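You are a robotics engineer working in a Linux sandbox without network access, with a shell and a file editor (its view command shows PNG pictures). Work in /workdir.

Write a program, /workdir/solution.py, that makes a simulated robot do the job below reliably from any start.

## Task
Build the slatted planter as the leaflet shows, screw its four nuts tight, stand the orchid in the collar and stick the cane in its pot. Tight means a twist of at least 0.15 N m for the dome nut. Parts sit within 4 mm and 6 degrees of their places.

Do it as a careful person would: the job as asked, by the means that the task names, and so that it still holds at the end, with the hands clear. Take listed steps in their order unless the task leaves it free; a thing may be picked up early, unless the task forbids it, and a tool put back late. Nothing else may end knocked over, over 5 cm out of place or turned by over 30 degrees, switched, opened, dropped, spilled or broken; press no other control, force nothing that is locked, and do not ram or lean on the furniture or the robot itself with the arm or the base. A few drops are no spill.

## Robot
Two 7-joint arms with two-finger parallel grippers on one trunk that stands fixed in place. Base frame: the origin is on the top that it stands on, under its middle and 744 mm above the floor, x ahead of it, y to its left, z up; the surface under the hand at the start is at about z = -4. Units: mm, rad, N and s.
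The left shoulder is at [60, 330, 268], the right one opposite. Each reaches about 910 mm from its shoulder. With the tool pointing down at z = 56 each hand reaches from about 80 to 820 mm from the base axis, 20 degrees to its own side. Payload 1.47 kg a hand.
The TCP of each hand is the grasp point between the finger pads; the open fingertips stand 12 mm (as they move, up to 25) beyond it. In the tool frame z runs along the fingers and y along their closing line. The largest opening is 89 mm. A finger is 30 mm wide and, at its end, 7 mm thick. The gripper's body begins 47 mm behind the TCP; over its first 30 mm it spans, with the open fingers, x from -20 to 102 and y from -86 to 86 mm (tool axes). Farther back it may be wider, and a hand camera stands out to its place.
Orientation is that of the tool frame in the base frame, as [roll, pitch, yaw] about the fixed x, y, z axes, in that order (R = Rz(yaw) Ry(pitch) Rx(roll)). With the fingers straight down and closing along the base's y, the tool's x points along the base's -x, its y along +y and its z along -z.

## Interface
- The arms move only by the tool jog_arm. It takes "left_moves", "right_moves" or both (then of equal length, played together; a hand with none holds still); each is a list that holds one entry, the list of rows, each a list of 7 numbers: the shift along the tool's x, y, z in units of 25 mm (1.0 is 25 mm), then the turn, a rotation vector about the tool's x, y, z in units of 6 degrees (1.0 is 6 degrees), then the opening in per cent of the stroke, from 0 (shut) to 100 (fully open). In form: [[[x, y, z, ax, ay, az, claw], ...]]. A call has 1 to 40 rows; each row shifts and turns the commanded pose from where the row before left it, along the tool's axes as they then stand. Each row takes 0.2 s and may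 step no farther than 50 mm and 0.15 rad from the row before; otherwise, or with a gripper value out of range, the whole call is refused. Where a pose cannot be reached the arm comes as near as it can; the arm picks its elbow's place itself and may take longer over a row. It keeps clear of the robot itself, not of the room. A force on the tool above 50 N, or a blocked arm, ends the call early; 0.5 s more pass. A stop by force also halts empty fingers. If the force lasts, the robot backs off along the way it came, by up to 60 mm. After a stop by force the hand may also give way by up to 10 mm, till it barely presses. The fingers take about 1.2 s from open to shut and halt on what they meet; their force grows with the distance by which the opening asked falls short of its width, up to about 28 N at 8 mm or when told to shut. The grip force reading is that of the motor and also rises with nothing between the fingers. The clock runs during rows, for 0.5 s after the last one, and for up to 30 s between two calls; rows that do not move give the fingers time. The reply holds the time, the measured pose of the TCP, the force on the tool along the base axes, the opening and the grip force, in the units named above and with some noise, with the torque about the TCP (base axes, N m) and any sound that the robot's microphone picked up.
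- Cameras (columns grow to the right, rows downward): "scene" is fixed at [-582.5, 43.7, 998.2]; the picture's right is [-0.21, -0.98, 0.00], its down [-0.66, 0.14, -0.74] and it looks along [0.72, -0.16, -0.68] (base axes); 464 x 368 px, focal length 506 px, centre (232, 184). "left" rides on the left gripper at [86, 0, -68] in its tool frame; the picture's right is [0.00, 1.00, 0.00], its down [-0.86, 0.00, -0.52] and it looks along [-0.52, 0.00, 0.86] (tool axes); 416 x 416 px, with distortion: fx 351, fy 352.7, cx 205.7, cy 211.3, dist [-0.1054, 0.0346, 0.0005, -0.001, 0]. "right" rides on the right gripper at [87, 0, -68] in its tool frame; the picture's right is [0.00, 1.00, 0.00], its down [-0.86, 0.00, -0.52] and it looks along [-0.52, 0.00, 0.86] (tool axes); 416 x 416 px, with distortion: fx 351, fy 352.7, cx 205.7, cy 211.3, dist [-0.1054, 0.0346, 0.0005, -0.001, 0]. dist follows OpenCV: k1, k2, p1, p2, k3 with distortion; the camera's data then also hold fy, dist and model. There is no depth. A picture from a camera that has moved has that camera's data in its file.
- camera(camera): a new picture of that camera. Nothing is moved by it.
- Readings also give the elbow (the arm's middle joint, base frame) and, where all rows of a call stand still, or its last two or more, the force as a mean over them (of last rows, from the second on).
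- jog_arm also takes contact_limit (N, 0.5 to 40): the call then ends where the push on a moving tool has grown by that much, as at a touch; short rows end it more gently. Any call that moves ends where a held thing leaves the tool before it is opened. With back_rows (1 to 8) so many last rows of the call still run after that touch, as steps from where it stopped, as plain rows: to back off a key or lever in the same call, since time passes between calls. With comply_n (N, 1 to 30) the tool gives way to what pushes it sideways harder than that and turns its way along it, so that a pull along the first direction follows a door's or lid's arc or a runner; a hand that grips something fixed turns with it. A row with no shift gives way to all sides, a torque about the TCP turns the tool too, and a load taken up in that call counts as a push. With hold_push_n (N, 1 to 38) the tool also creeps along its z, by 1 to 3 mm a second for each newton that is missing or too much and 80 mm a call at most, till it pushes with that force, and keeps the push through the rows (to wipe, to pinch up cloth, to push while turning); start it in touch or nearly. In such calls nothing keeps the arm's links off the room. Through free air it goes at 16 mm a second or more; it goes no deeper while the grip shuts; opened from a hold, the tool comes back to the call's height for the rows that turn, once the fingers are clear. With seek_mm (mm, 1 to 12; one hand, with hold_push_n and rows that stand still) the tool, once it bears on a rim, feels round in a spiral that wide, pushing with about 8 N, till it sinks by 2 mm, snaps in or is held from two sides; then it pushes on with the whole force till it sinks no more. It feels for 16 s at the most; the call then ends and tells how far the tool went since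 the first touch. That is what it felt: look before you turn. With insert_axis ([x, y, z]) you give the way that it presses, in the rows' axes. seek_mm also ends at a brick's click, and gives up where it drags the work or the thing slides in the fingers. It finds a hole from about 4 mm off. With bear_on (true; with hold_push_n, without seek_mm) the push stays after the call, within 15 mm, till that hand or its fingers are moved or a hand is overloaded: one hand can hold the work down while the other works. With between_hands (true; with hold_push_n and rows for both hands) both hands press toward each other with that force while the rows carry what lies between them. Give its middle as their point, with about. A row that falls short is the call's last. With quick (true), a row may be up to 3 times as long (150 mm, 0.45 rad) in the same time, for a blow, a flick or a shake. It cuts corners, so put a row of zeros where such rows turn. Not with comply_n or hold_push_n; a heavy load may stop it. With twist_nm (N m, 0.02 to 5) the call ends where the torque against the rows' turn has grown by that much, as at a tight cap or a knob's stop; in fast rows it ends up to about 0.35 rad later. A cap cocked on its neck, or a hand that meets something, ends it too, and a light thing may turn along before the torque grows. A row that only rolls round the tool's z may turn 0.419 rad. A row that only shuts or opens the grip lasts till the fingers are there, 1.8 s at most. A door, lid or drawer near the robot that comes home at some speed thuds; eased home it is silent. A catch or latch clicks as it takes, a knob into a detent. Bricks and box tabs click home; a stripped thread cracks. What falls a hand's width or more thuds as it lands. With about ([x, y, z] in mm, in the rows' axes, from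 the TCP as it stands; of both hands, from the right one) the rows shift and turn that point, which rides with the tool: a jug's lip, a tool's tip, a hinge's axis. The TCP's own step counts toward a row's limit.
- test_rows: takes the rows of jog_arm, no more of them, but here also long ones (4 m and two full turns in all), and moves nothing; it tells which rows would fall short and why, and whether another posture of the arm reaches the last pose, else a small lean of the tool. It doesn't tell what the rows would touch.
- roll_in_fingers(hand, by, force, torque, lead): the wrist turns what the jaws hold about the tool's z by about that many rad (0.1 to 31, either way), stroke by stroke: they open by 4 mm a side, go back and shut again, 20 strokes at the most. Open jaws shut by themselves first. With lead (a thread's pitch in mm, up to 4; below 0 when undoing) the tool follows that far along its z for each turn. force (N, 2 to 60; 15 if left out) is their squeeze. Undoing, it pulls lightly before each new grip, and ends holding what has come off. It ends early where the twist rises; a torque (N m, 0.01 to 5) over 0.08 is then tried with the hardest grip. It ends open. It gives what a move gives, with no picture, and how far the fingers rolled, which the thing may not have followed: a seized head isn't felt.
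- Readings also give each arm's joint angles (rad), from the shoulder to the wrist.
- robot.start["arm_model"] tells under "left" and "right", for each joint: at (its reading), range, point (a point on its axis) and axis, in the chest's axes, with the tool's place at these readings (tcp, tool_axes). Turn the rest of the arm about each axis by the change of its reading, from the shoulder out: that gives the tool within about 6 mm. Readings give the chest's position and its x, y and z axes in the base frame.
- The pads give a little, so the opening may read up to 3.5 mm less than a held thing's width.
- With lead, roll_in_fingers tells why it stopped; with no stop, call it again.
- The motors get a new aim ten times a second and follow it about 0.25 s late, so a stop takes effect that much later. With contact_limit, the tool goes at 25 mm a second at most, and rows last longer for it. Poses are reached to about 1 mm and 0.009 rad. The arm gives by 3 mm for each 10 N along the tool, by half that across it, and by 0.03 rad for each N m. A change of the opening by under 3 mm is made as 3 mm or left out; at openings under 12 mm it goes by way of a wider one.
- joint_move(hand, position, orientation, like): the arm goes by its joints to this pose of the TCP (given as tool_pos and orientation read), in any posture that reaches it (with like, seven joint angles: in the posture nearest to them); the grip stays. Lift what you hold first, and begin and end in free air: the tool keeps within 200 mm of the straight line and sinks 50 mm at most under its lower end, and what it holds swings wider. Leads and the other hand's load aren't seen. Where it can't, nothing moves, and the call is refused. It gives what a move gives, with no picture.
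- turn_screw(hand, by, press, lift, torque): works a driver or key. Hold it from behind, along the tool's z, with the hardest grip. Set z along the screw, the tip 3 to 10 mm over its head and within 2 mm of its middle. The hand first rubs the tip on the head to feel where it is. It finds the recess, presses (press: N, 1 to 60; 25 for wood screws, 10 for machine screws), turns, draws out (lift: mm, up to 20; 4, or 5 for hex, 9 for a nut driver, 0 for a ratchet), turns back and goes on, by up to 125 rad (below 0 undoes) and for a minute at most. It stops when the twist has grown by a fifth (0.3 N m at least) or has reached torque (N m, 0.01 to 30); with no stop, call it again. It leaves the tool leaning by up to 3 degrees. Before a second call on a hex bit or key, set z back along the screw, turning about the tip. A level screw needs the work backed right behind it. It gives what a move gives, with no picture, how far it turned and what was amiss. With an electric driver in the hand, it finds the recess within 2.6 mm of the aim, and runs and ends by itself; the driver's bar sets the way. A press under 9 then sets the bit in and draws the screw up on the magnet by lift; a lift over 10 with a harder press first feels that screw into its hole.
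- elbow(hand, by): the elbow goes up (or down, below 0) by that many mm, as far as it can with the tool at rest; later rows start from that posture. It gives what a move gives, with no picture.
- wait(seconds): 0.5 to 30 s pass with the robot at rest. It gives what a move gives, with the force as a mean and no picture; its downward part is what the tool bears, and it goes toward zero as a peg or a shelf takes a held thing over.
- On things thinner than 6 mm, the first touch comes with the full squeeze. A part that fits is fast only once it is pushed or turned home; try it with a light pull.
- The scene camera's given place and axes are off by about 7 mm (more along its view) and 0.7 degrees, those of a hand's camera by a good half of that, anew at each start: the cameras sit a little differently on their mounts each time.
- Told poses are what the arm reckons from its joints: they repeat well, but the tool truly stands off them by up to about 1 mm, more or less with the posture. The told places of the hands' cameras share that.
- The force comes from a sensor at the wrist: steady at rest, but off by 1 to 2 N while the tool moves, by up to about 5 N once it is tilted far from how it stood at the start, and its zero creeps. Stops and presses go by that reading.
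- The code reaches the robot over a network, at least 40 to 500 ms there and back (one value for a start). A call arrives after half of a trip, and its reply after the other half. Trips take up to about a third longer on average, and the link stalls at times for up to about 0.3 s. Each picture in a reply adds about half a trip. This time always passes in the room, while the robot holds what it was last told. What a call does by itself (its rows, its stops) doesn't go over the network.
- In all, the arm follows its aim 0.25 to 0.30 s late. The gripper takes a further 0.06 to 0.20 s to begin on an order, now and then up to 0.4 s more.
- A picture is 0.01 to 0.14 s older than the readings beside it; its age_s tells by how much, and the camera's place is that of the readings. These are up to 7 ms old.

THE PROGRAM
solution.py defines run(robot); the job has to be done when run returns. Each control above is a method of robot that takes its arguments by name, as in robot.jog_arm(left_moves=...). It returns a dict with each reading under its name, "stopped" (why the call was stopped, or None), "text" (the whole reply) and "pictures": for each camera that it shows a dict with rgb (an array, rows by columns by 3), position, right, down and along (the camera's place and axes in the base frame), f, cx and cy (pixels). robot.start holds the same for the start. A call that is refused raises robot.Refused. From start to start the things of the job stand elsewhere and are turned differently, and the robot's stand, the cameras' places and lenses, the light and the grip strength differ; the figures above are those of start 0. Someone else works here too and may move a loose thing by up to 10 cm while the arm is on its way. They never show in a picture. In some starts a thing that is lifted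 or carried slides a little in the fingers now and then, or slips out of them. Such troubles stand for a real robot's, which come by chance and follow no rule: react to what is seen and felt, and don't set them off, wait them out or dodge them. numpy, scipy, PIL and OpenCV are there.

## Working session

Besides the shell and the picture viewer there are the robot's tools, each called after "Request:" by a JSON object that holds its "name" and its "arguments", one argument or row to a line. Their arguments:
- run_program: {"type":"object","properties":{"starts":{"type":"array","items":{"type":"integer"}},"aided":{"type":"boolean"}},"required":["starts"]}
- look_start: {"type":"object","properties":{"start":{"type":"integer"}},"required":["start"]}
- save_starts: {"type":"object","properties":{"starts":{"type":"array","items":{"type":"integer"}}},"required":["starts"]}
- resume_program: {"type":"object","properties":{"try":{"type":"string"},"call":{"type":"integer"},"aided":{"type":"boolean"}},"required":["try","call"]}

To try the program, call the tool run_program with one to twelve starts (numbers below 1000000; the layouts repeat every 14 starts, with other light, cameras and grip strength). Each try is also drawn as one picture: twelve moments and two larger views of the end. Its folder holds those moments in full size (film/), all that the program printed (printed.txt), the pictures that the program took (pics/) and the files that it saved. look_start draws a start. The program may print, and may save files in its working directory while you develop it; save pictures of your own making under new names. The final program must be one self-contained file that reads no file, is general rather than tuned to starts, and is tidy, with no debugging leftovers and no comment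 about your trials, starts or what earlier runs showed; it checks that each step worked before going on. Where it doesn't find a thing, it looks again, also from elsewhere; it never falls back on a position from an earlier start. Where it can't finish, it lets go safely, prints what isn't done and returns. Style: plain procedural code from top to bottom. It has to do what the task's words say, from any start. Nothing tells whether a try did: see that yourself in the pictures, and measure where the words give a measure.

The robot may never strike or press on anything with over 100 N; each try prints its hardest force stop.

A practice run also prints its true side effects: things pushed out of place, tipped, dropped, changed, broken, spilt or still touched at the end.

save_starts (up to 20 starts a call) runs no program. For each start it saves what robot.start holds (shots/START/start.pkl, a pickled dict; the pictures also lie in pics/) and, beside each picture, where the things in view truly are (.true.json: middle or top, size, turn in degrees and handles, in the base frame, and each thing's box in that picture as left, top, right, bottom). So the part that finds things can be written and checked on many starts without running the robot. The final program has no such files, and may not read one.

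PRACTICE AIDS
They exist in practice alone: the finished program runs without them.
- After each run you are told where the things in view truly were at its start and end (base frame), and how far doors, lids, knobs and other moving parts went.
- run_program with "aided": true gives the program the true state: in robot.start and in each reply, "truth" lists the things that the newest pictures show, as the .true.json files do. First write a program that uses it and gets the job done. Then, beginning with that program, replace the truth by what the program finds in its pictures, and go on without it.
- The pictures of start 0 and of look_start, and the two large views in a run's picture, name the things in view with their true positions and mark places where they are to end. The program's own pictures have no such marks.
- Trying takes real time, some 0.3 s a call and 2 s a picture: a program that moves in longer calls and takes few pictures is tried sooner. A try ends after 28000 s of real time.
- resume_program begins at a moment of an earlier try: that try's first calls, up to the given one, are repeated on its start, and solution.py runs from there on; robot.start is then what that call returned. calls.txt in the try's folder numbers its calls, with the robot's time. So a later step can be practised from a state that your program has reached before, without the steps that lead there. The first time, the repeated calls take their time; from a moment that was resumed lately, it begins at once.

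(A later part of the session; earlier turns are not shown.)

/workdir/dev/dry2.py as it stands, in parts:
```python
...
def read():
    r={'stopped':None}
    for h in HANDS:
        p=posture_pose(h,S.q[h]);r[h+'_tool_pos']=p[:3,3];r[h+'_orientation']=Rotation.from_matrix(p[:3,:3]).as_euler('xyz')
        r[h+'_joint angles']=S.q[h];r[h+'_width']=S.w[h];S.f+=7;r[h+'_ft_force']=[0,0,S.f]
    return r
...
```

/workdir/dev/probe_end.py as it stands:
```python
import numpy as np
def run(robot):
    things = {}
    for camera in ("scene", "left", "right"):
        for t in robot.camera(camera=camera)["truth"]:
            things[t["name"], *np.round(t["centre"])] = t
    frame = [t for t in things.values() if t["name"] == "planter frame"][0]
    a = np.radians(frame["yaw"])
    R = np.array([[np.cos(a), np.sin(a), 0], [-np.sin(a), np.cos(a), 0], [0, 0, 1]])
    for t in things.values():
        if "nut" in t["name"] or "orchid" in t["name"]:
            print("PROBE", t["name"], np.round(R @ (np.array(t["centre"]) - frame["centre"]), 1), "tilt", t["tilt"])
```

Request:
{"name": "resume_program", "arguments": {
  "try": "031_start146",
  "call": 886,
  "aided": true
}}

```text
start 146: the program ran to its end; ended at 2024 s after 3 calls; force stops 0; side effects: none; picture: runs/032_start146/film.png
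truly, at the start (base frame, mm): planter frame middle [259.0, -313.0, 49.0], turned -94.0 degrees; dark slat middle [577.0, -39.0, 4.0], turned -144.0 degrees; dark slat middle [136.0, -98.0, 4.0], turned -64.0 degrees; pale slat middle [383.0, -394.0, 4.0], turned -110.0 degrees; pale slat middle [264.0, -479.0, 4.0], turned -8.0 degrees; dark slat middle [462.0, 82.0, 4.0], turned 167.0 degrees; dark slat middle [208.0, 25.0, 4.0], turned -55.0 degrees; pale slat middle [-3.0, -608.0, 4.0], turned -84.0 degrees; pale slat middle [59.0, -480.0, 4.0], turned 19.0 degrees; dark slat middle [273.0, -189.0, 4.0], turned -22.0 degrees; potted orchid middle [307.0, -631.0, 100.0], turned -5.0 degrees; orchid cane middle [183.0, -640.0, 66.0], turned -103.0 degrees; dome nut middle [116.0, -191.0, 6.0], turned 94.0 degrees; dome nut middle [427.0, -207.0, 6.0], turned 20.0 degrees; dome nut middle [384.0, -58.0, 6.0], turned -42.0 degrees; dome nut middle [447.0, -100.0, 6.0], turned 18.0 degrees
truly, at the end (base frame, mm): planter frame middle [254.0, -264.0, 49.0], turned -95.0 degrees; dark slat middle [260.0, -209.0, 30.0], turned 175.0 degrees; dark slat middle [260.0, -208.0, 86.0], turned -5.0 degrees; pale slat middle [198.0, -260.0, 44.0], turned -95.0 degrees; pale slat middle [310.0, -269.0, 44.0], turned 84.0 degrees; dark slat middle [249.0, -320.0, 30.0], turned 174.0 degrees; dark slat middle [249.0, -320.0, 58.0], turned 175.0 degrees; pale slat middle [310.0, -270.0, 72.0], turned -95.0 degrees; pale slat middle [199.0, -259.0, 72.0], turned -95.0 degrees; dark slat middle [249.0, -321.0, 86.0], turned 175.0 degrees; dark slat middle [259.0, -209.0, 58.0], turned -5.0 degrees; potted orchid middle [274.0, -323.0, 117.0], turned 87.0 degrees; orchid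 cane middle [293.0, -138.0, 15.0], turned -18.0 degrees; dome nut middle [210.0, -177.0, 7.0], turned -123.0 degrees; dome nut middle [172.0, -265.0, 7.0], turned -134.0 degrees; dome nut middle [211.0, -133.0, 7.0], turned -95.0 degrees
PROBE potted orchid [57.  25.1 68. ] tilt 62
PROBE orchid cane [-128.9   27.9  -34. ] tilt 101
PROBE dome nut [-82.8 -51.4 -42. ] tilt 121
PROBE dome nut [  8.1 -81.6 -42. ] tilt 90
PROBE dome nut [-126.8  -54.3  -42. ] tilt 90
```

```bash
cd /workdir; head -3 solution.py; grep -q PROBE solution.py && cp solution.py dev/probe_end.py; cp solution_031.py solution.py; cmp solution.py runs/031_start91/solution.py && echo "final restored"; ls -d runs/03[2-9]*; ls -la dev/v.png
```

```text
import numpy as np
def run(robot):
    things = {}
final restored
runs/032_start146
-rw-r--r-- 1 agent agent 2191257 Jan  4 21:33 dev/v.png
```

View /workdir/dev/v.png

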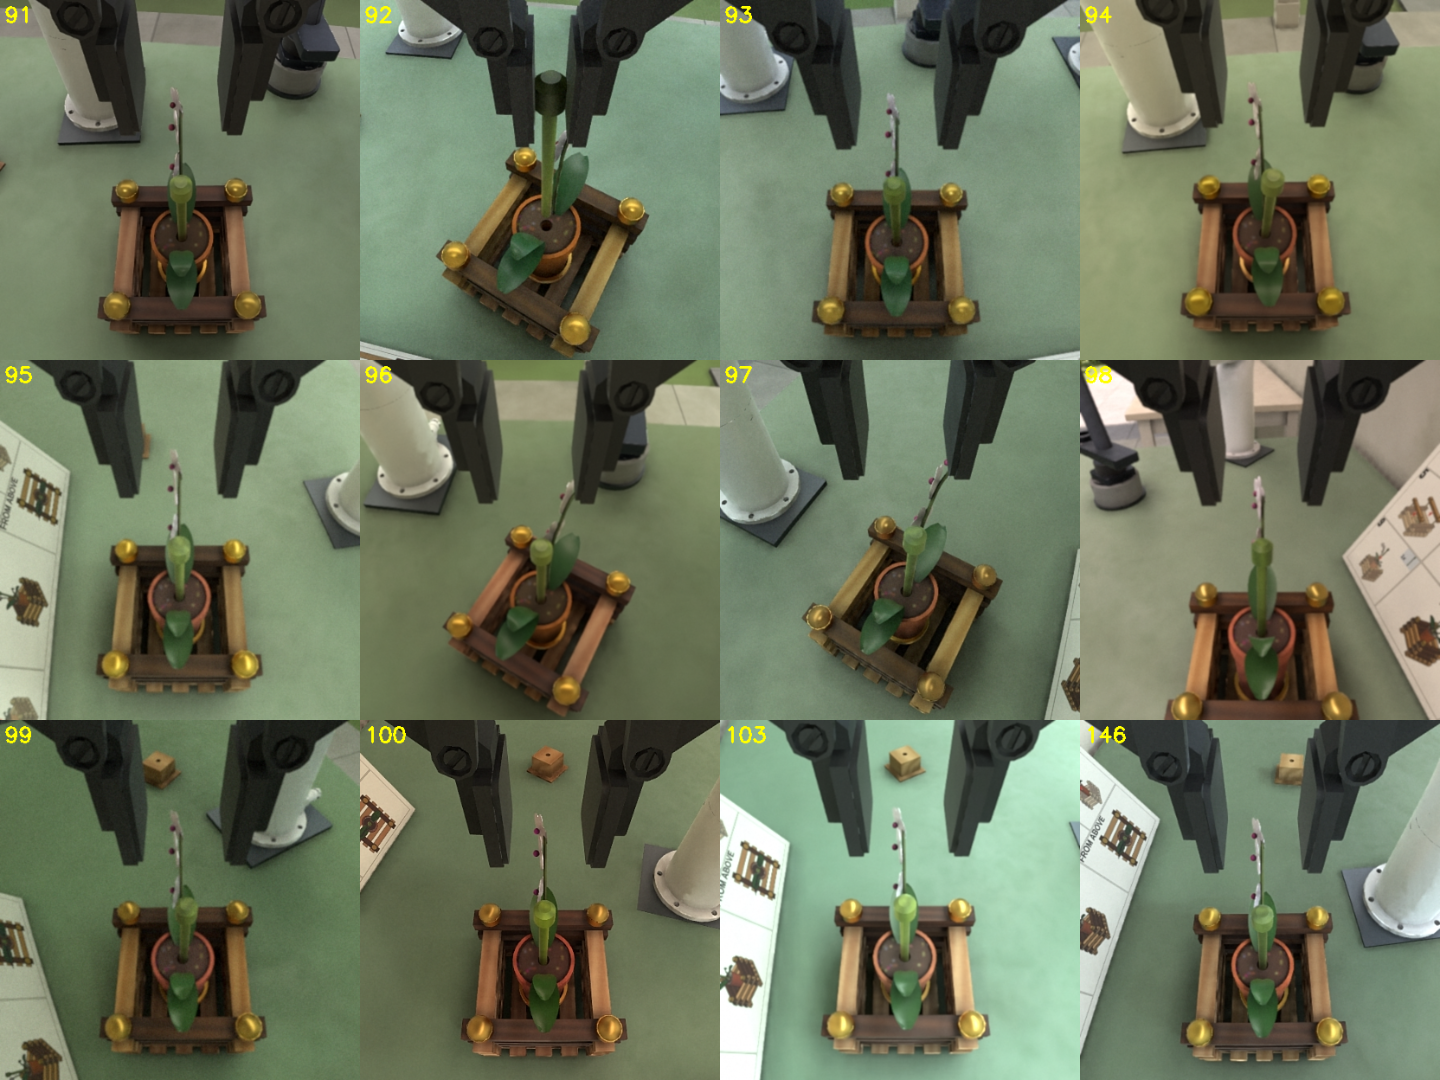

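```bash
cd /workdir; python3 - <<'E'
import glob,ast
for d in sorted(glob.glob('runs/030_start*')):
    t=open(d+'/printed.txt').read()
    if 'The planter is finished' not in t: continue
    L=[ast.literal_eval(l[6:]) for l in t.splitlines() if l.startswith('TRUTH')]
    T=max(L[-2:],key=lambda T:sum('nut' in x[0] for x in T))
    z=[x[1][2] for x in T if 'frame' in x[0]][0]
    print(d[5:],[round(x[1][2]-z,1) for x in T if 'nut' in x[0]])
E
cmp solution.py solution_031.py && echo final
```

```text
030_start132 [52.0, 52.0, 52.0]
030_start76 [52.0, 52.0, 52.0]
030_start77 [52.0, 52.0, 52.0]
030_start78 [52.0, 52.0, 52.0]
030_start79 [52.0, 52.0, 52.0]
030_start80 [53.0, 53.0, 53.0]
030_start81 [52.0, 52.0, 52.0]
030_start83 [52.0, 52.0, 52.0]
030_start86 [52.0, 52.0, 52.0]
030_start88 [52.0, 52.0, 52.0]
030_start89 [52.0, 52.0, 52.0]
final
```

Request:
{"name": "run_program", "arguments": {
  "starts": [101,102,105,107,108,110,111,112,113,115,116,160]
}}

```text
start 101: the program ran to its end; ended at 1528 s after 675 calls; force stops 0; side effects: none; picture: runs/033_start101/film.png
truly, at the start (base frame, mm): planter frame middle [478.0, 143.0, 49.0], turned 175.0 degrees; dark slat middle [261.0, 347.0, 3.0], turned 131.0 degrees; dark slat middle [290.0, 214.0, 3.0], turned 133.0 degrees; pale slat middle [258.0, 138.0, 3.0], turned -8.0 degrees; pale slat middle [420.0, -35.0, 3.0], turned -14.0 degrees; dark slat middle [288.0, 498.0, 3.0], turned -81.0 degrees; dark slat middle [488.0, 433.0, 3.0], turned 168.0 degrees; pale slat middle [262.0, 90.0, 3.0], turned 161.0 degrees; pale slat middle [232.0, -108.0, 3.0], turned -11.0 degrees; dark slat middle [597.0, 320.0, 3.0], turned -106.0 degrees; dark slat middle [342.0, 685.0, 3.0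], turned -26.0 degrees; potted orchid middle [529.0, -214.0, 99.0], turned 62.0 degrees; dome nut middle [672.0, 443.0, 5.0], turned 96.0 degrees; dome nut middle [493.0, 318.0, 5.0], turned -171.0 degrees; dome nut middle [567.0, 504.0, 5.0], turned -83.0 degrees; dome nut middle [489.0, 252.0, 5.0], turned -106.0 degrees
truly, at the end (base frame, mm): planter frame middle [477.0, 147.0, 49.0], turned 175.0 degrees; dark slat middle [533.0, 142.0, 85.0], turned 85.0 degrees; dark slat middle [533.0, 143.0, 57.0], turned 85.0 degrees; pale slat middle [473.0, 92.0, 71.0], turned -5.0 degrees; pale slat middle [482.0, 203.0, 43.0], turned -5.0 degrees; dark slat middle [422.0, 153.0, 85.0], turned -95.0 degrees; dark slat middle [422.0, 152.0, 29.0], turned 85.0 degrees; pale slat middle [483.0, 203.0, 71.0], turned -5.0 degrees; pale slat middle [473.0, 91.0, 43.0], turned -5.0 degrees; dark slat middle [422.0, 152.0, 57.0], turned 85.0 degrees; dark slat middle [533.0, 142.0, 29.0], turned -95.0 degrees; potted orchid middle [469.0, 149.0, 125.0], turned -4.0 degrees; orchid cane middle [479.0, 148.0, 151.0], turned -34.0 degrees; dome nut middle [426.0, 208.0, 101.0], turned -96.0 degrees; dome nut middle [528.0, 86.0, 101.0], turned 50.0 degrees; dome nut middle [538.0, 198.0, 101.0], turned 146.0 degrees
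The planter is finished.

start 102: the program ran to its end; ended at 1528 s after 714 calls; force stops 0; side effects: none; picture: runs/033_start102/film.png
truly, at the start (base frame, mm): planter frame middle [545.0, -58.0, 43.0], turned 115.0 degrees; dark slat middle [335.0, -119.0, -2.0], turned 162.0 degrees; dark slat middle [481.0, 124.0, -2.0], turned 136.0 degrees; pale slat middle [739.0, 231.0, -2.0], turned 102.0 degrees; pale slat middle [670.0, -7.0, -2.0], turned 100.0 degrees; dark slat middle [250.0, 87.0, -2.0], turned 98.0 degrees; dark slat middle [218.0, 245.0, -2.0], turned -118.0 degrees; pale slat middle [634.0, 171.0, -2.0], turned -79.0 degrees; pale slat middle [813.0, -10.0, -2.0], turned -105.0 degrees; dark slat middle [111.0, -90.0, -2.0], turned 110.0 degrees; dark slat middle [189.0, -9.0, -2.0], turned 88.0 degrees; potted orchid middle [844.0, 321.0, 94.0], turned 41.0 degrees; orchid cane middle [873.0, 201.0, 60.0], turned 27.0 degrees; dome nut middle [190.0, 139.0, 0.0], turned 0.0 degrees; dome nut middle [528.0, 241.0, 0.0], turned 164.0 degrees; dome nut middle [373.0, 137.0, 0.0], turned 54.0 degrees
truly, at the end (base frame, mm): planter frame middle [549.0, -60.0, 43.0], turned 115.0 degrees; dark slat middle [526.0, -9.0, 23.0], turned -155.0 degrees; dark slat middle [573.0, -110.0, 23.0], turned 25.0 degrees; pale slat middle [600.0, -36.0, 65.0], turned -65.0 degrees; pale slat middle [600.0, -36.0, 37.0], turned 115.0 degrees; dark slat middle [572.0, -110.0, 51.0], turned 25.0 degrees; dark slat middle [525.0, -9.0, 79.0], turned -155.0 degrees; pale slat middle [498.0, -83.0, 37.0], turned -65.0 degrees; pale slat middle [498.0, -83.0, 65.0], turned -65.0 degrees; dark slat middle [573.0, -110.0,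 79.0], turned -155.0 degrees; dark slat middle [526.0, -9.0, 51.0], turned -155.0 degrees; potted orchid middle [553.0, -69.0, 120.0], turned 115.0 degrees; orchid cane middle [549.0, -62.0, 146.0], turned -69.0 degrees; dome nut middle [522.0, -134.0, 95.0], turned -73.0 degrees; dome nut middle [576.0, 15.0, 95.0], turned 166.0 degrees; dome nut middle [623.0, -87.0, 95.0], turned 12.0 degrees
The planter is finished.

start 105: the program ran to its end; ended at 1401 s after 657 calls; force stops 0; side effects: none; picture: runs/033_start105/film.png
truly, at the start (base frame, mm): planter frame middle [332.0, -203.0, 48.0], turned 0.0 degrees; dark slat middle [205.0, -6.0, 2.0], turned -27.0 degrees; dark slat middle [291.0, 50.0, 2.0], turned -2.0 degrees; pale slat middle [192.0, -142.0, 2.0], turned 83.0 degrees; pale slat middle [243.0, -302.0, 2.0], turned -6.0 degrees; dark slat middle [314.0, 325.0, 2.0], turned 174.0 degrees; dark slat middle [426.0, -86.0, 2.0], turned -23.0 degrees; pale slat middle [222.0, -340.0, 2.0], turned -5.0 degrees; pale slat middle [218.0, -428.0, 2.0], turned -24.0 degrees; dark slat middle [519.0, 168.0, 2.0], turned -34.0 degrees; potted orchid middle [446.0, -465.0, 98.0], turned 55.0 degrees; orchid cane middle [189.0, -514.0, 64.0], turned -114.0 degrees; dome nut middle [276.0, 129.0, 4.0], turned 44.0 degrees; dome nut middle [464.0, 258.0, 4.0], turned -163.0 degrees; dome nut middle [611.0, 85.0, 4.0], turned 83.0 degrees; dome nut middle [457.0, 68.0, 4.0], turned 161.0 degrees
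truly, at the end (base frame, mm): planter frame middle [334.0, -204.0, 48.0], turned -1.0 degrees; dark slat middle [278.0, -204.0, 56.0], turned -91.0 degrees; dark slat middle [279.0, -204.0, 28.0], turned -91.0 degrees; pale slat middle [334.0, -261.0, 42.0], turned 179.0 degrees; pale slat middle [335.0, -149.0, 70.0], turned -1.0 degrees; dark slat middle [391.0, -206.0, 56.0], turned -91.0 degrees; dark slat middle [391.0, -206.0, 84.0], turned -91.0 degrees; pale slat middle [334.0, -261.0, 70.0], turned -1.0 degrees; pale slat middle [336.0, -149.0, 42.0], turned -1.0 degrees; dark slat middle [390.0, -205.0, 28.0], turned 89.0 degrees; dark slat middle [279.0, -204.0, 84.0], turned -91.0 degrees; potted orchid middle [326.0, -204.0, 124.0], turned 0.0 degrees; orchid cane middle [336.0, -205.0, 150.0], turned -55.0 degrees; dome nut middle [389.0, -261.0, 100.0], turned 62.0 degrees; dome nut middle [279.0, -148.0, 100.0], turned 105.0 degrees; dome nut middle [391.0, -149.0, 100.0], turned -76.0 degrees
The planter is finished.

start 107: the program ran to its end; ended at 1392 s after 691 calls; force stops 0; side effects: none; picture: runs/033_start107/film.png
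truly, at the start (base frame, mm): planter frame middle [415.0, -94.0, 44.0], turned 177.0 degrees; dark slat middle [192.0, -51.0, -2.0], turned 128.0 degrees; dark slat middle [293.0, 99.0, -2.0], turned 4.0 degrees; pale slat middle [205.0, -183.0, -2.0], turned 11.0 degrees; pale slat middle [571.0, -332.0, -2.0], turned -27.0 degrees; dark slat middle [282.0, 51.0, -2.0], turned -180.0 degrees; dark slat middle [375.0, 188.0, -2.0], turned 14.0 degrees; pale slat middle [285.0, -353.0, -2.0], turned 24.0 degrees; pale slat middle [299.0, -252.0, -2.0], turned -167.0 degrees; dark slat middle [199.0, 165.0, -2.0], turned 22.0 degrees; dark slat middle [240.0, 271.0, -2.0], turned -25.0 degrees; potted orchid middle [504.0, -479.0, 94.0], turned -126.0 degrees; orchid cane middle [259.0, -454.0, 60.0], turned -93.0 degrees; dome nut middle [397.0, 63.0, 0.0], turned 86.0 degrees; dome nut middle [124.0, 256.0, 0.0], turned 0.0 degrees; dome nut middle [276.0, 361.0, 0.0], turned -15.0 degrees
truly, at the end (base frame, mm): planter frame middle [420.0, -95.0, 44.0], turned 176.0 degrees; dark slat middle [476.0, -99.0, 24.0], turned 86.0 degrees; dark slat middle [364.0, -92.0, 52.0], turned -94.0 degrees; pale slat middle [415.0, -151.0, 38.0], turned 176.0 degrees; pale slat middle [424.0, -39.0, 66.0], turned 176.0 degrees; dark slat middle [476.0, -99.0, 52.0], turned 86.0 degrees; dark slat middle [364.0, -91.0, 24.0], turned 86.0 degrees; pale slat middle [417.0, -151.0, 66.0], turned 176.0 degrees; pale slat middle [424.0, -39.0, 38.0], turned 176.0 degrees; dark slat middle [364.0, -90.0, 80.0], turned 86.0 degrees; dark slat middle [476.0, -99.0, 80.0], turned 86.0 degrees; potted orchid middle [411.0, -94.0, 120.0], turned -10.0 degrees; dome nut middle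 [479.0, -43.0, 96.0], turned 100.0 degrees; dome nut middle [360.0, -147.0, 96.0], turned -20.0 degrees; dome nut middle [368.0, -35.0, 96.0], turned 148.0 degrees
The planter is finished.

start 108: the program ran to its end; ended at 1431 s after 657 calls; force stops 0; side effects: none; picture: runs/033_start108/film.png
truly, at the start (base frame, mm): planter frame middle [328.0, -191.0, 49.0], turned 176.0 degrees; dark slat middle [346.0, -52.0, 4.0], turned -5.0 degrees; dark slat middle [485.0, -183.0, 4.0], turned 90.0 degrees; pale slat middle [310.0, -301.0, 4.0], turned -3.0 degrees; pale slat middle [350.0, -369.0, 4.0], turned 177.0 degrees; dark slat middle [383.0, 85.0, 4.0], turned -13.0 degrees; dark slat middle [479.0, 244.0, 4.0], turned -83.0 degrees; pale slat middle [313.0, -625.0, 4.0], turned 3.0 degrees; pale slat middle [180.0, -371.0, 4.0], turned 64.0 degrees; dark slat middle [213.0, 99.0, 4.0], turned -133.0 degrees; dark slat middle [279.0, 265.0, 4.0], turned -171.0 degrees; potted orchid middle [471.0, -550.0, 100.0], turned -88.0 degrees; orchid cane middle [336.0, -519.0, 66.0], turned -98.0 degrees; dome nut middle [452.0, -297.0, 6.0], turned -87.0 degrees; dome nut middle [485.0, -73.0, 6.0], turned 164.0 degrees; dome nut middle [589.0, 61.0, 6.0], turned -122.0 degrees
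truly, at the end (base frame, mm): planter frame middle [330.0, -194.0, 49.0], turned 176.0 degrees; dark slat middle [274.0, -190.0, 58.0], turned -95.0 degrees; dark slat middle [386.0, -199.0, 58.0], turned 86.0 degrees; pale slat middle [334.0, -139.0, 44.0], turned -4.0 degrees; pale slat middle [334.0, -138.0, 72.0], turned 176.0 degrees; dark slat middle [274.0, -190.0, 30.0], turned -94.0 degrees; dark slat middle [386.0, -199.0, 30.0], turned -94.0 degrees; pale slat middle [326.0, -250.0, 44.0], turned -4.0 degrees; pale slat middle [326.0, -250.0, 72.0], turned -4.0 degrees; dark slat middle [274.0, -190.0, 86.0], turned 86.0 degrees; dark slat middle [386.0, -198.0, 86.0], turned 86.0 degrees; potted orchid middle [320.0, -194.0, 126.0], turned -4.0 degrees; orchid cane middle [330.0, -196.0, 152.0], turned -74.0 degrees; dome nut middle [382.0, -254.0, 102.0], turned -5.0 degrees; dome nut middle [390.0, -142.0, 102.0], turned 124.0 degrees; dome nut middle [270.0, -246.0, 102.0], turned -110.0 degrees
The planter is finished.

start 110: the program ran to its end; ended at 1598 s after 838 calls; force stops 0; side effects: none; picture: runs/033_start110/film.png
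truly, at the start (base frame, mm): planter frame middle [291.0, -83.0, 46.0], turned 158.0 degrees; dark slat middle [251.0, 49.0, 0.0], turned 2.0 degrees; dark slat middle [262.0, 98.0, 0.0], turned 6.0 degrees; pale slat middle [389.0, -207.0, 0.0], turned 7.0 degrees; pale slat middle [342.0, -520.0, 0.0], turned -147.0 degrees; dark slat middle [293.0, 155.0, 0.0], turned -174.0 degrees; dark slat middle [260.0, 201.0, 0.0], turned 3.0 degrees; pale slat middle [204.0, -245.0, 0.0], turned -17.0 degrees; pale slat middle [217.0, -364.0, 0.0], turned 7.0 degrees; dark slat middle [344.0, 274.0, 0.0], turned -170.0 degrees; dark slat middle [369.0, 409.0, 0.0], turned 40.0 degrees; potted orchid middle [500.0, -372.0, 96.0], turned 164.0 degrees; orchid cane middle [286.0, -430.0, 62.0], turned -75.0 degrees; dome nut middle [362.0, -259.0, 2.0], turned 143.0 degrees; dome nut middle [387.0, 66.0, 2.0], turned -179.0 degrees; dome nut middle [487.0, 311.0, 2.0], turned -21.0 degrees
truly, at the end (base frame, mm): planter frame middle [295.0, -78.0, 46.0], turned 158.0 degrees; dark slat middle [348.0, -98.0, 82.0], turned 68.0 degrees; dark slat middle [244.0, -57.0, 82.0], turned -112.0 degrees; pale slat middle [275.0, -130.0, 40.0], turned 158.0 degrees; pale slat middle [317.0, -26.0, 40.0], turned 158.0 degrees; dark slat middle [348.0, -99.0, 54.0], turned -112.0 degrees; dark slat middle [244.0, -56.0, 54.0], turned 68.0 degrees; pale slat middle [317.0, -25.0, 68.0], turned 158.0 degrees; pale slat middle [275.0, -130.0, 68.0], turned -22.0 degrees; dark slat middle [348.0, -98.0, 26.0], turned 68.0 degrees; dark slat middle [243.0, -57.0, 26.0], turned -112.0 degrees; potted orchid middle [287.0, -74.0, 122.0], turned -22.0 degrees; orchid cane middle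 [297.0, -77.0, 148.0], turned -37.0 degrees; dome nut middle [222.0, -108.0, 98.0], turned 113.0 degrees; dome nut middle [326.0, -151.0, 98.0], turned 169.0 degrees; dome nut middle [369.0, -47.0, 98.0], turned -170.0 degrees
Trouble with a slat of layer 1: stopped (left hand): the held thing left the tool; the commanded pose is now the measured one
Trouble with a nut: the nut does not go into its place
The planter is finished.

start 111: the program ran to its end; ended at 1448 s after 747 calls; force stops 0; side effects: none; picture: runs/033_start111/film.png
truly, at the start (base frame, mm): planter frame middle [351.0, 247.0, 51.0], turned -92.0 degrees; dark slat middle [329.0, 369.0, 5.0], turned -6.0 degrees; dark slat middle [327.0, 421.0, 5.0], turned -4.0 degrees; pale slat middle [438.0, 45.0, 5.0], turned 22.0 degrees; pale slat middle [172.0, 229.0, 5.0], turned -81.0 degrees; dark slat middle [423.0, 657.0, 5.0], turned -65.0 degrees; dark slat middle [369.0, 526.0, 5.0], turned 4.0 degrees; pale slat middle [136.0, 67.0, 5.0], turned 13.0 degrees; pale slat middle [334.0, -39.0, 5.0], turned -3.0 degrees; dark slat middle [353.0, 481.0, 5.0], turned -4.0 degrees; dark slat middle [248.0, 620.0, 5.0], turned -100.0 degrees; potted orchid middle [553.0, -62.0, 101.0], turned 11.0 degrees; orchid cane middle [387.0, -127.0, 67.0], turned -84.0 degrees; dome nut middle [470.0, 220.0, 7.0], turned -91.0 degrees; dome nut middle [529.0, 523.0, 7.0], turned 35.0 degrees; dome nut middle [483.0, 280.0, 7.0], turned -128.0 degrees
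truly, at the end (base frame, mm): planter frame middle [353.0, 250.0, 51.0], turned -92.0 degrees; dark slat middle [356.0, 306.0, 31.0], turned -2.0 degrees; dark slat middle [351.0, 194.0, 59.0], turned -2.0 degrees; pale slat middle [408.0, 248.0, 45.0], turned -92.0 degrees; pale slat middle [297.0, 253.0, 73.0], turned -92.0 degrees; dark slat middle [351.0, 194.0, 31.0], turned 178.0 degrees; dark slat middle [355.0, 306.0, 87.0], turned 178.0 degrees; pale slat middle [409.0, 247.0, 73.0], turned -92.0 degrees; pale slat middle [297.0, 253.0, 45.0], turned 88.0 degrees; dark slat middle [351.0, 195.0, 87.0], turned -3.0 degrees; dark slat middle [355.0, 306.0, 59.0], turned 178.0 degrees; potted orchid middle [352.0, 260.0, 127.0], turned -94.0 degrees; orchid cane middle [351.0, 252.0, 153.0], turned -86.0 degrees; dome nut middle [406.0, 192.0, 103.0], turned -76.0 degrees; dome nut middle [294.0, 197.0, 103.0], turned 26.0 degrees; dome nut middle [299.0, 309.0, 103.0], turned 12.0 degrees
The planter is finished.

start 112: the program ran to its end; ended at 1761 s after 781 calls; force stops 0; side effects: none; picture: runs/033_start112/film.png
truly, at the start (base frame, mm): planter frame middle [375.0, -108.0, 44.0], turned -96.0 degrees; dark slat middle [153.0, -172.0, -2.0], turned -81.0 degrees; dark slat middle [364.0, 27.0, -2.0], turned 9.0 degrees; pale slat middle [316.0, -222.0, -2.0], turned 1.0 degrees; pale slat middle [339.0, -269.0, -2.0], turned 4.0 degrees; dark slat middle [486.0, 112.0, -2.0], turned -88.0 degrees; dark slat middle [408.0, 322.0, -2.0], turned -171.0 degrees; pale slat middle [206.0, -370.0, -2.0], turned 3.0 degrees; pale slat middle [211.0, -457.0, -2.0], turned -9.0 degrees; dark slat middle [280.0, 111.0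, -2.0], turned -15.0 degrees; dark slat middle [174.0, 237.0, -2.0], turned -7.0 degrees; potted orchid middle [480.0, -438.0, 94.0], turned -51.0 degrees; orchid cane middle [360.0, -503.0, 60.0], turned -98.0 degrees; dome nut middle [124.0, 41.0, 0.0], turned 111.0 degrees; dome nut middle [357.0, 384.0, 0.0], turned -127.0 degrees; dome nut middle [443.0, 154.0, 0.0], turned -108.0 degrees
truly, at the end (base frame, mm): planter frame middle [376.0, -107.0, 44.0], turned -96.0 degrees; dark slat middle [370.0, -163.0, 80.0], turned 174.0 degrees; dark slat middle [371.0, -163.0, 24.0], turned -6.0 degrees; pale slat middle [320.0, -101.0, 38.0], turned -96.0 degrees; pale slat middle [432.0, -113.0, 38.0], turned -96.0 degrees; dark slat middle [381.0, -52.0, 24.0], turned 174.0 degrees; dark slat middle [382.0, -51.0, 52.0], turned 174.0 degrees; pale slat middle [320.0, -102.0, 66.0], turned 85.0 degrees; pale slat middle [432.0, -113.0, 66.0], turned -96.0 degrees; dark slat middle [371.0, -162.0, 52.0], turned -6.0 degrees; dark slat middle [382.0, -51.0, 80.0], turned -6.0 degrees; potted orchid middle [375.0, -115.0, 120.0], turned 85.0 degrees; orchid cane middle [376.0, -105.0, 146.0], turned 10.0 degrees; dome nut middle [326.0, -46.0, 96.0], turned 126.0 degrees; dome nut middle [437.0, -57.0, 96.0], turned -140.0 degrees; dome nut middle [426.0, -168.0, 96.0], turned -155.0 degrees
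Trouble with a slat of layer 5: stopped (left hand): the held thing left the tool; the commanded pose is now the measured one
Trouble with a nut: stopped in row 6 (right hand): the held thing left the tool; the commanded pose is now the measured one
The planter is finished.

start 113: the program ran to its end; ended at 1574 s after 703 calls; force stops 0; side effects: none; picture: runs/033_start113/film.png
truly, at the start (base frame, mm): planter frame middle [359.0, -211.0, 52.0], turned -119.0 degrees; dark slat middle [142.0, -187.0, 6.0], turned -144.0 degrees; dark slat middle [174.0, -56.0, 6.0], turned -45.0 degrees; pale slat middle [275.0, -333.0, 6.0], turned -4.0 degrees; pale slat middle [358.0, -392.0, 6.0], turned 164.0 degrees; dark slat middle [347.0, 89.0, 6.0], turned -41.0 degrees; dark slat middle [490.0, 249.0, 6.0], turned -74.0 degrees; pale slat middle [424.0, -637.0, 6.0], turned 9.0 degrees; pale slat middle [264.0, -485.0, 6.0], turned -6.0 degrees; dark slat middle [578.0, 75.0, 6.0], turned -131.0 degrees; dark slat middle [322.0, 178.0, 6.0], turned 170.0 degrees; potted orchid middle [432.0, -517.0, 102.0], turned 167.0 degrees; orchid cane middle [208.0, -585.0, 68.0], turned -65.0 degrees; dome nut middle [399.0, -74.0, 8.0], turned 7.0 degrees; dome nut middle [437.0, 1.0, 8.0], turned 137.0 degrees; leaflet middle [611.0, -236.0, 132.0], turned -92.0 degrees
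truly, at the end (base frame, mm): planter frame middle [359.0, -217.0, 52.0], turned -121.0 degrees; dark slat middle [330.0, -266.0, 88.0], turned -30.0 degrees; dark slat middle [388.0, -170.0, 88.0], turned -30.0 degrees; pale slat middle [310.0, -189.0, 74.0], turned 60.0 degrees; pale slat middle [311.0, -189.0, 46.0], turned -121.0 degrees; dark slat middle [331.0, -265.0, 32.0], turned -31.0 degrees; dark slat middle [388.0, -169.0, 60.0], turned 150.0 degrees; pale slat middle [407.0, -246.0, 46.0], turned 59.0 degrees; pale slat middle [407.0, -246.0, 74.0], turned -121.0 degrees; dark slat middle [388.0, -169.0, 32.0], turned 149.0 degrees; dark slat middle [330.0, -266.0, 60.0], turned 150.0 degrees; potted orchid middle [354.0, -225.0, 128.0], turned 63.0 degrees; orchid cane middle [357.0, -217.0, 154.0], turned 55.0 degrees; dome nut middle [282.0, -237.0, 104.0], turned -62.0 degrees; dome nut middle [339.0, -140.0, 104.0], turned 145.0 degrees; dome nut middle [435.0, -197.0, 104.0], turned -82.0 degrees
Trouble with a slat of layer 4: stopped in row 6 (right hand): the held thing left the tool; the commanded pose is now the measured one
Trouble with a nut: stopped in row 6 (right hand): the held thing left the tool; the commanded pose is now the measured one
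The planter is finished.

start 115: the program ran to its end; ended at 1448 s after 674 calls; force stops 0; side effects: none; picture: runs/033_start115/film.png
truly, at the start (base frame, mm): planter frame middle [478.0, 143.0, 48.0], turned 175.0 degrees; dark slat middle [262.0, 347.0, 2.0], turned 131.0 degrees; dark slat middle [290.0, 214.0, 2.0], turned 133.0 degrees; pale slat middle [258.0, 138.0, 2.0], turned -8.0 degrees; pale slat middle [420.0, -35.0, 2.0], turned -14.0 degrees; dark slat middle [288.0, 498.0, 2.0], turned -81.0 degrees; dark slat middle [489.0, 433.0, 2.0], turned 168.0 degrees; pale slat middle [262.0, 90.0, 2.0], turned 161.0 degrees; pale slat middle [232.0, -108.0, 2.0], turned -11.0 degrees; dark slat middle [597.0, 320.0, 2.0], turned -107.0 degrees; dark slat middle [342.0, 685.0, 2.0], turned -26.0 degrees; potted orchid middle [529.0, -214.0, 98.0], turned 62.0 degrees; orchid cane middle [392.0, -232.0, 64.0], turned -89.0 degrees; dome nut middle [672.0, 443.0, 4.0], turned 96.0 degrees; dome nut middle [493.0, 318.0, 4.0], turned -171.0 degrees; dome nut middle [568.0, 504.0, 4.0], turned -83.0 degrees
truly, at the end (base frame, mm): planter frame middle [477.0, 145.0, 48.0], turned 175.0 degrees; dark slat middle [533.0, 140.0, 84.0], turned 85.0 degrees; dark slat middle [533.0, 140.0, 56.0], turned 84.0 degrees; pale slat middle [472.0, 90.0, 70.0], turned -5.0 degrees; pale slat middle [482.0, 201.0, 42.0], turned -5.0 degrees; dark slat middle [422.0, 150.0, 84.0], turned -96.0 degrees; dark slat middle [422.0, 150.0, 28.0], turned 85.0 degrees; pale slat middle [483.0, 201.0, 70.0], turned -5.0 degrees; pale slat middle [472.0, 89.0, 42.0], turned -5.0 degrees; dark slat middle [422.0, 150.0, 56.0], turned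 85.0 degrees; dark slat middle [533.0, 140.0, 28.0], turned -95.0 degrees; potted orchid middle [468.0, 144.0, 124.0], turned 0.0 degrees; orchid cane middle [478.0, 144.0, 150.0], turned -34.0 degrees; dome nut middle [426.0, 206.0, 100.0], turned -96.0 degrees; dome nut middle [528.0, 84.0, 100.0], turned 55.0 degrees; dome nut middle [538.0, 196.0, 100.0], turned 146.0 degrees
The planter is finished.

start 116: the program ran to its end; ended at 2779 s after 973 calls; force stops 0; side effects: none; picture: runs/033_start116/film.png
truly, at the start (base frame, mm): planter frame middle [544.0, -59.0, 49.0], turned 115.0 degrees; dark slat middle [335.0, -119.0, 4.0], turned 162.0 degrees; dark slat middle [481.0, 124.0, 4.0], turned 136.0 degrees; pale slat middle [739.0, 230.0, 4.0], turned 102.0 degrees; pale slat middle [670.0, -7.0, 4.0], turned 100.0 degrees; dark slat middle [250.0, 87.0, 4.0], turned 98.0 degrees; dark slat middle [218.0, 245.0, 4.0], turned -118.0 degrees; pale slat middle [634.0, 171.0, 4.0], turned -79.0 degrees; pale slat middle [813.0, -10.0, 4.0], turned -105.0 degrees; dark slat middle [111.0, -90.0, 4.0], turned 110.0 degrees; dark slat middle [189.0, -9.0, 4.0], turned 88.0 degrees; potted orchid middle [844.0, 320.0, 100.0], turned 41.0 degrees; orchid cane middle [874.0, 201.0, 66.0], turned 27.0 degrees; dome nut middle [190.0, 139.0, 6.0], turned 0.0 degrees; dome nut middle [528.0, 241.0, 6.0], turned 164.0 degrees; dome nut middle [373.0, 136.0, 6.0], turned 54.0 degrees
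truly, at the end (base frame, mm): planter frame middle [552.0, -61.0, 49.0], turned 115.0 degrees; dark slat middle [529.0, -10.0, 30.0], turned -155.0 degrees; dark slat middle [576.0, -112.0, 30.0], turned 25.0 degrees; pale slat middle [603.0, -37.0, 72.0], turned -65.0 degrees; pale slat middle [603.0, -37.0, 44.0], turned 115.0 degrees; dark slat middle [575.0, -111.0, 58.0], turned 25.0 degrees; dark slat middle [529.0, -10.0, 86.0], turned -155.0 degrees; pale slat middle [501.0, -84.0, 44.0], turned -66.0 degrees; pale slat middle [501.0, -83.0, 72.0], turned -65.0 degrees; dark slat middle [576.0, -111.0, 86.0], turned -155.0 degrees; dark slat middle [529.0, -10.0, 58.0], turned -155.0 degrees; potted orchid middle [527.0, -24.0, 119.0], turned -44.0 degrees; orchid cane middle [545.0, 38.0, 54.0], turned 173.0 degrees; dome nut middle [524.0, -135.0, 102.0], turned -71.0 degrees; dome nut middle [579.0, 14.0, 102.0], turned 175.0 degrees; dome nut middle [626.0, -88.0, 102.0], turned 13.0 degrees
Trouble with the cane: the cane does not show in its place
Trouble with the cane: no cane is within reach
Trouble with the cane: no cane is within reach
Trouble with the cane: no cane is within reach
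Trouble with the cane: no cane is within reach
Not done: the cane

start 160: the program ran to its end; ended at 1857 s after 801 calls; force stops 0; side effects: none; picture: runs/033_start160/film.png
truly, at the start (base frame, mm): planter frame middle [259.0, -313.0, 48.0], turned -94.0 degrees; dark slat middle [577.0, -39.0, 2.0], turned -144.0 degrees; dark slat middle [136.0, -98.0, 2.0], turned -64.0 degrees; pale slat middle [383.0, -394.0, 2.0], turned -110.0 degrees; pale slat middle [264.0, -479.0, 2.0], turned -8.0 degrees; dark slat middle [462.0, 82.0, 2.0], turned 167.0 degrees; dark slat middle [208.0, 25.0, 2.0], turned -55.0 degrees; pale slat middle [-3.0, -608.0, 2.0], turned -84.0 degrees; dark slat middle [273.0, -189.0, 2.0], turned -22.0 degrees; dark slat middle [321.0, 192.0, 2.0], turned -39.0 degrees; potted orchid middle [307.0, -631.0, 98.0], turned -5.0 degrees; orchid cane middle [183.0, -640.0, 64.0], turned -103.0 degrees; dome nut middle [116.0, -191.0, 4.0], turned 94.0 degrees; dome nut middle [427.0, -207.0, 4.0], turned 20.0 degrees; dome nut middle [384.0, -58.0, 4.0], turned -42.0 degrees; dome nut middle [447.0, -100.0, 4.0], turned 18.0 degrees
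truly, at the end (base frame, mm): planter frame middle [279.0, -245.0, 48.0], turned -95.0 degrees; dark slat middle [273.0, -300.0, 56.0], turned -5.0 degrees; dark slat middle [284.0, -189.0, 84.0], turned -5.0 degrees; pale slat middle [224.0, -240.0, 42.0], turned -95.0 degrees; pale slat middle [334.0, -250.0, 42.0], turned 84.0 degrees; dark slat middle [284.0, -190.0, 28.0], turned 175.0 degrees; dark slat middle [284.0, -189.0, 56.0], turned 175.0 degrees; pale slat middle [335.0, -250.0, 70.0], turned -95.0 degrees; pale slat middle [223.0, -240.0, 70.0], turned -96.0 degrees; dark slat middle [273.0, -300.0, 84.0], turned 175.0 degrees; dark slat middle [274.0, -300.0, 28.0], turned -6.0 degrees; potted orchid middle [277.0, -253.0, 124.0], turned 84.0 degrees; orchid cane middle [278.0, -243.0, 150.0], turned 42.0 degrees; dome nut middle [228.0, -184.0, 100.0], turned 146.0 degrees; dome nut middle [218.0, -295.0, 100.0], turned -25.0 degrees; dome nut middle [340.0, -195.0, 100.0], turned 10.0 degrees
The planter is finished.
```

```bash
cd /workdir; cat > dev/lastpics.py <<'E'
import sys,glob,cv2,numpy as np
run,a,b=sys.argv[1],int(sys.argv[2]),int(sys.argv[3]);out=sys.argv[4] if len(sys.argv)>4 else 'dev/v.png'
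num=lambda f:int(f.split('/')[-1].split('_')[0])
fs=[f for f in sorted(glob.glob(f'runs/{run}/pics/*.png'),key=num) if a<=num(f)<=b][:20];ims=[]
for f in fs:
    im=np.ascontiguousarray(cv2.imread(f)[::-1,::-1]);cv2.putText(im,f.split('/')[-1][:-4],(5,25),0,.8,(0,255,255),2);ims.append(cv2.resize(im,(350,350)))
while len(ims)%4: ims.append(np.zeros_like(ims[0]))
cv2.imwrite(out,np.vstack([np.hstack(ims[i:i+4]) for i in range(0,len(ims),4)]))
E
for s in 107 116; do ls runs/033_start$s/pics/*.png | sed 's#.*/##;s/.png//' | sort -n | tail -$([ $s = 107 ] && echo 14 || echo 150) | sed 's/_left/l/;s/_right/r/' | tr '\n' ' '; echo; done; awk '$1>=630 && $1<=730 {printf "%s:%d:%s ", $1,$2,substr($4,1,3)}' runs/033_start116/calls.txt; sed -n 1,99p src/p7_job.py
```

```text
613r 619r 632r 638r 641r 705r 710r 713r 722r 725r 731r 733r 736r 743r 
291r 297r 303r 311r 319r 322r 329r 332r 338r 340r 416r 422r 425r 488l 494l 497l 504l 506l 570l 576l 584l 647l 652l 668r 673r 676r 684r 690l 697l 707l 708l 712l 716l 719l 722l 725l 730l 734l 742l 744l 746l 749l 752l 754l 756l 758l 763r 765r 769l 771l 774r 776r 780l 782l 786r 788r 792l 794l 798r 800r 803r 805r 809l 811l 813l 816l 819r 821r 824r 826r 829l 831l 834l 836l 838l 840l 843r 845r 849l 851l 855r 857r 861l 863l 867r 869r 872r 874r 877l 880l 882l 885l 888r 890r 893r 895r 898r 900r 903l 905l 908l 910l 912l 914l 917r 919r 923l 925l 929r 931r 934l 936l 941r 943r 946r 948r 951l 953l 956l 959l 962r 964r 967r 969r 972r 974r 977l 979l 981l 983l 986l 988l 991r 993r 997l 999l 1003r 1005r 1008l 1010l 1014r 1016r 1020r 1022r 1025l 1027l 1029l 1032l 1035r 1037r 
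630:1356:joi 631:1359:joi 632:1360:jog 633:1363:joi 634:1366:joi 635:1367:cam 636:1369:jog 637:1370:jog 638:1373:jog 639:1375:jog 640:1377:jog 641:1377:cam 642:1379:joi 643:1381:joi 644:1383:joi 645:1385:joi 646:1387:joi 647:1387:cam 648:1391:cam 649:1396:joi 650:1399:joi 651:1399:cam 652:1402:joi 653:1404:joi 654:1404:cam 655:1408:jog 656:1414:jog 657:1414:cam 658:1416:jog 659:1419:jog 660:1419:cam 661:1421:jog 662:1422:jog 663:1422:cam 664:1427:jog 665:1430:jog 666:1431:jog 667:1433:jog 668:1433:cam 669:1435:jog 670:1436:jog 671:1438:jog 672:1438:cam 673:1443:jog 674:1446:jog 675:1447:jog 676:1449:jog 677:1451:jog 678:1453:jog 679:1453:cam 680:1458:joi 681:1458:cam 682:1462:joi 683:1462:cam 684:1466:joi 685:1469:joi 686:1469:cam 687:1472:jog 688:1475:joi 689:1475:cam 690:1478:joi 691:1478:cam 692:1483:joi 693:1483:cam 694:1489:joi 695:1489:cam 696:1504:joi 697:1508:joi 698:1511:jog 699:1514:joi 700:1515:cam 701:1518:joi 702:1519:cam 703:1533:joi 704:1536:joi 705:1536:cam 706:1539:joi 707:1540:cam 708:1553:joi 709:1556:joi 710:1556:cam 711:1559:joi 712:1559:cam 713:1573:joi 714:1574:joi 715:1577:joi 716:1577:cam 717:1580:joi 718:1580:cam 719:1594:joi 720:1596:joi 721:1599:joi 722:1599:cam 723:1605:joi 724:1605:cam 725:1618:joi 726:1621:joi 727:1621:cam 728:1627:joi 729:1627:cam 730:1644:joi # ---------------------------------------------------------------- the steps of the job

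# How high over the way in a thing is lined up, how far it is felt in, by what steps it is tried aside,
# and how far over its place it may come to rest.
WAY_IN = {"slat": (28, 4.5, 0.35, 4.5), "nut": (28, 2.3, 0.6, 6.5),
          "orchid": (105, 5, 1, 3), "cane": (125, 6, 1, 4)}
LOOSE_NUT = 4.5  # how high over its seat a nut rests before it is turned
PITCH = 1.0
TIGHT = 0.22
# The room that a hand takes up while it turns a nut, and the ring through which its camera swings.
TURNING_HAND = np.array([(0, 0, 0, 35), (0, 0, -55, 70), (0, 0, -115, 66), (0, 0, -175, 46), (92, 0, -84, 20)])
CAMERA_RING = np.array([(*apply(spin(Z, degrees), (92, 0, -84)), 22) for degrees in range(0, 360, 15)])


def line_up(job):
    """Measures the held thing and the frame in one picture. Tells whether it shows the frame."""
    return locate(job, check_hold(job), job.frame)


def seat_for(job, place):
    """The tool's pose with the held thing at a place on the frame."""
    return job.frame["pose"] @ place @ job.hold.grasp


def bring(job, places, rise):
    """Takes the held thing over the easiest of some places, and returns that place."""
    hold = job.hold
    for count in range(4):
        planned = make_hold(hold.thing, hold.hand, hold.way) if alike(hold.grasp, hold.way.grasp) else hold
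        cost, target, over = best_place(job, planned, on_frame(job, places), rise, {})
        if cost == np.inf or not travel(job, hold.hand, over):
            break
        place = inv(job.frame["pose"]) @ target
        if not line_up(job) and not count:
            relocate(job, hold.hand, job.frame)
        if alike(job.aim[hold.hand], shift(z=rise) @ seat_for(job, place)):
            return place
    raise RuntimeError(f"the {hold.thing['kind']} cannot be brought to its place")


def height_over(job, seat):
    return tool_pose(job, job.hold.hand)[Z, 3] - seat[Z, 3]


def slide_in(job, seat, start, end):
    """Lowers the held thing gently from one height over its seat past another. Tells whether nothing caught it."""
    hold = job.hold
    if glide(job, hold.hand, shift(z=start) @ seat, 5, contact_limit=4):
        return False
    hold.hanging = upward_force(job, hold.hand)
    glide(job, hold.hand, shift(z=end - 2) @ seat, 1.2, contact_limit=2.5)
    return holds_on(job) and height_over(job, seat) < end and (support(job) < 1.2 or hold.thing["kind"] == "nut")


def gauge(job, seat, mouth):
    """Corrects the height of a nut's seat by touching the rod's tip with the nut's underside, beside its hole."""
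    hand, over = job.hold.hand, shift(z=mouth + 6) @ seat @ shift(y=6.5)
    if not glide(job, hand, over, 10):
        glide(job, hand, shift(z=-11) @ over, 1.2, contact_limit=2.5)
    seat = shift(z=height_over(job, seat) - mouth) @ seat
    glide(job, hand, shift(z=4) @ job.aim[hand])
    return seat


def put_in(job, places, mouth):
    """Lowers the held thing into one of some places on the frame, whose way in begins at a height over them.

    A thing that slips out of the fingers on its way down, or cannot be drawn back, may be in its place as well.
    Returns the tool's pose at the place.
    """
    hold, kind = job.hold, job.hold.thing["kind"]
    rise, entry, play, rest = WAY_IN[kind]
    place = bring(job, places, mouth + rise)
    seat = seat_for(job, place)
    if rise > 50:
        must_glide(job, hold.hand, shift(z=mouth + rise) @ seat, 10)
        glide(job, hold.hand, shift(z=mouth + 20) @ seat, 5, contact_limit=4)
    for attempt in range(10):
        if attempt or kind == "cane":
            line_up(job)
            seat = seat_for(job, place)
        if kind == "nut":
            seat = gauge(job, seat, mouth)
        aside = shift(*apply(spin(Z, 137.5 * attempt), (play * np.sqrt(attempt), 0, 0)))
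        if slide_in(job, aside @ seat, mouth + 4, mouth - entry):
            bear_down(job, height_over(job, seat) + 3, 5 if kind == "slat" else 3)
            hold.in_place = -5 < height_over(job, seat) < rest
        if hold.in_place or not draw_out(job, mouth + 10 - height_over(job, seat)):
            hold.in_place = True
            job.built.append((kind, place))
            return seat
    raise RuntimeError(f"the {kind} does not go into its place")


def confirm(job, hand, height=0.0):
    """Checks by eye that the last part sits in its place, or at some height over it."""
    kind, place = job.built.pop()
    expected = dict(job.frame, parts=[*job.built, (kind, place @ shift(z=height))])
    for view in views_round(job, hand, job.frame):
```

View /workdir/runs/033_start107/film.png

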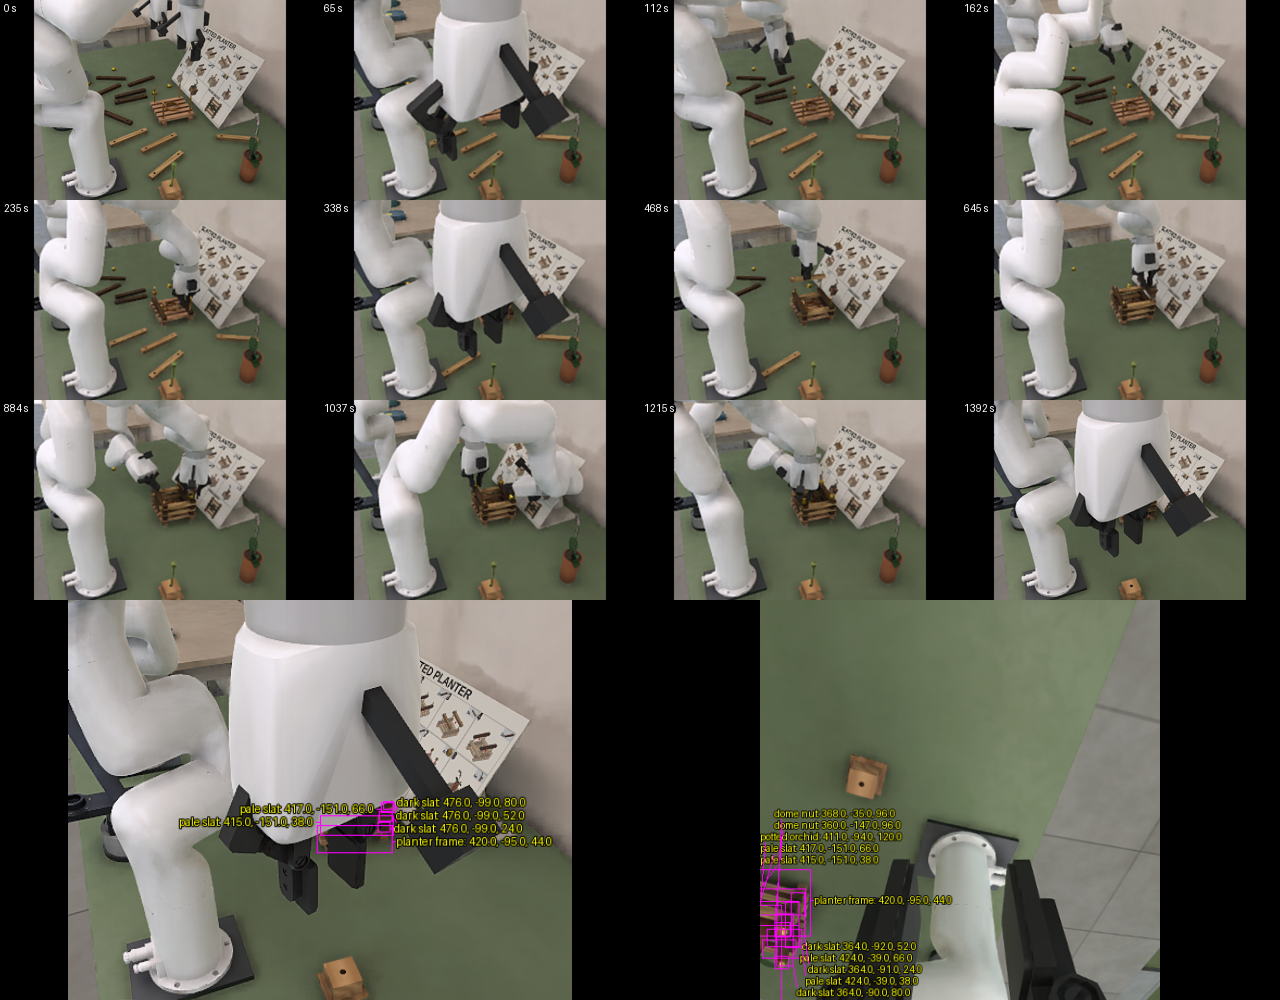

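```bash
cd /workdir; python3 dev/lastpics.py 033_start107 705 760 dev/v107.png; python3 dev/lastpics.py 033_start116 647 749 dev/v116.png
```

```text
(no output)
```

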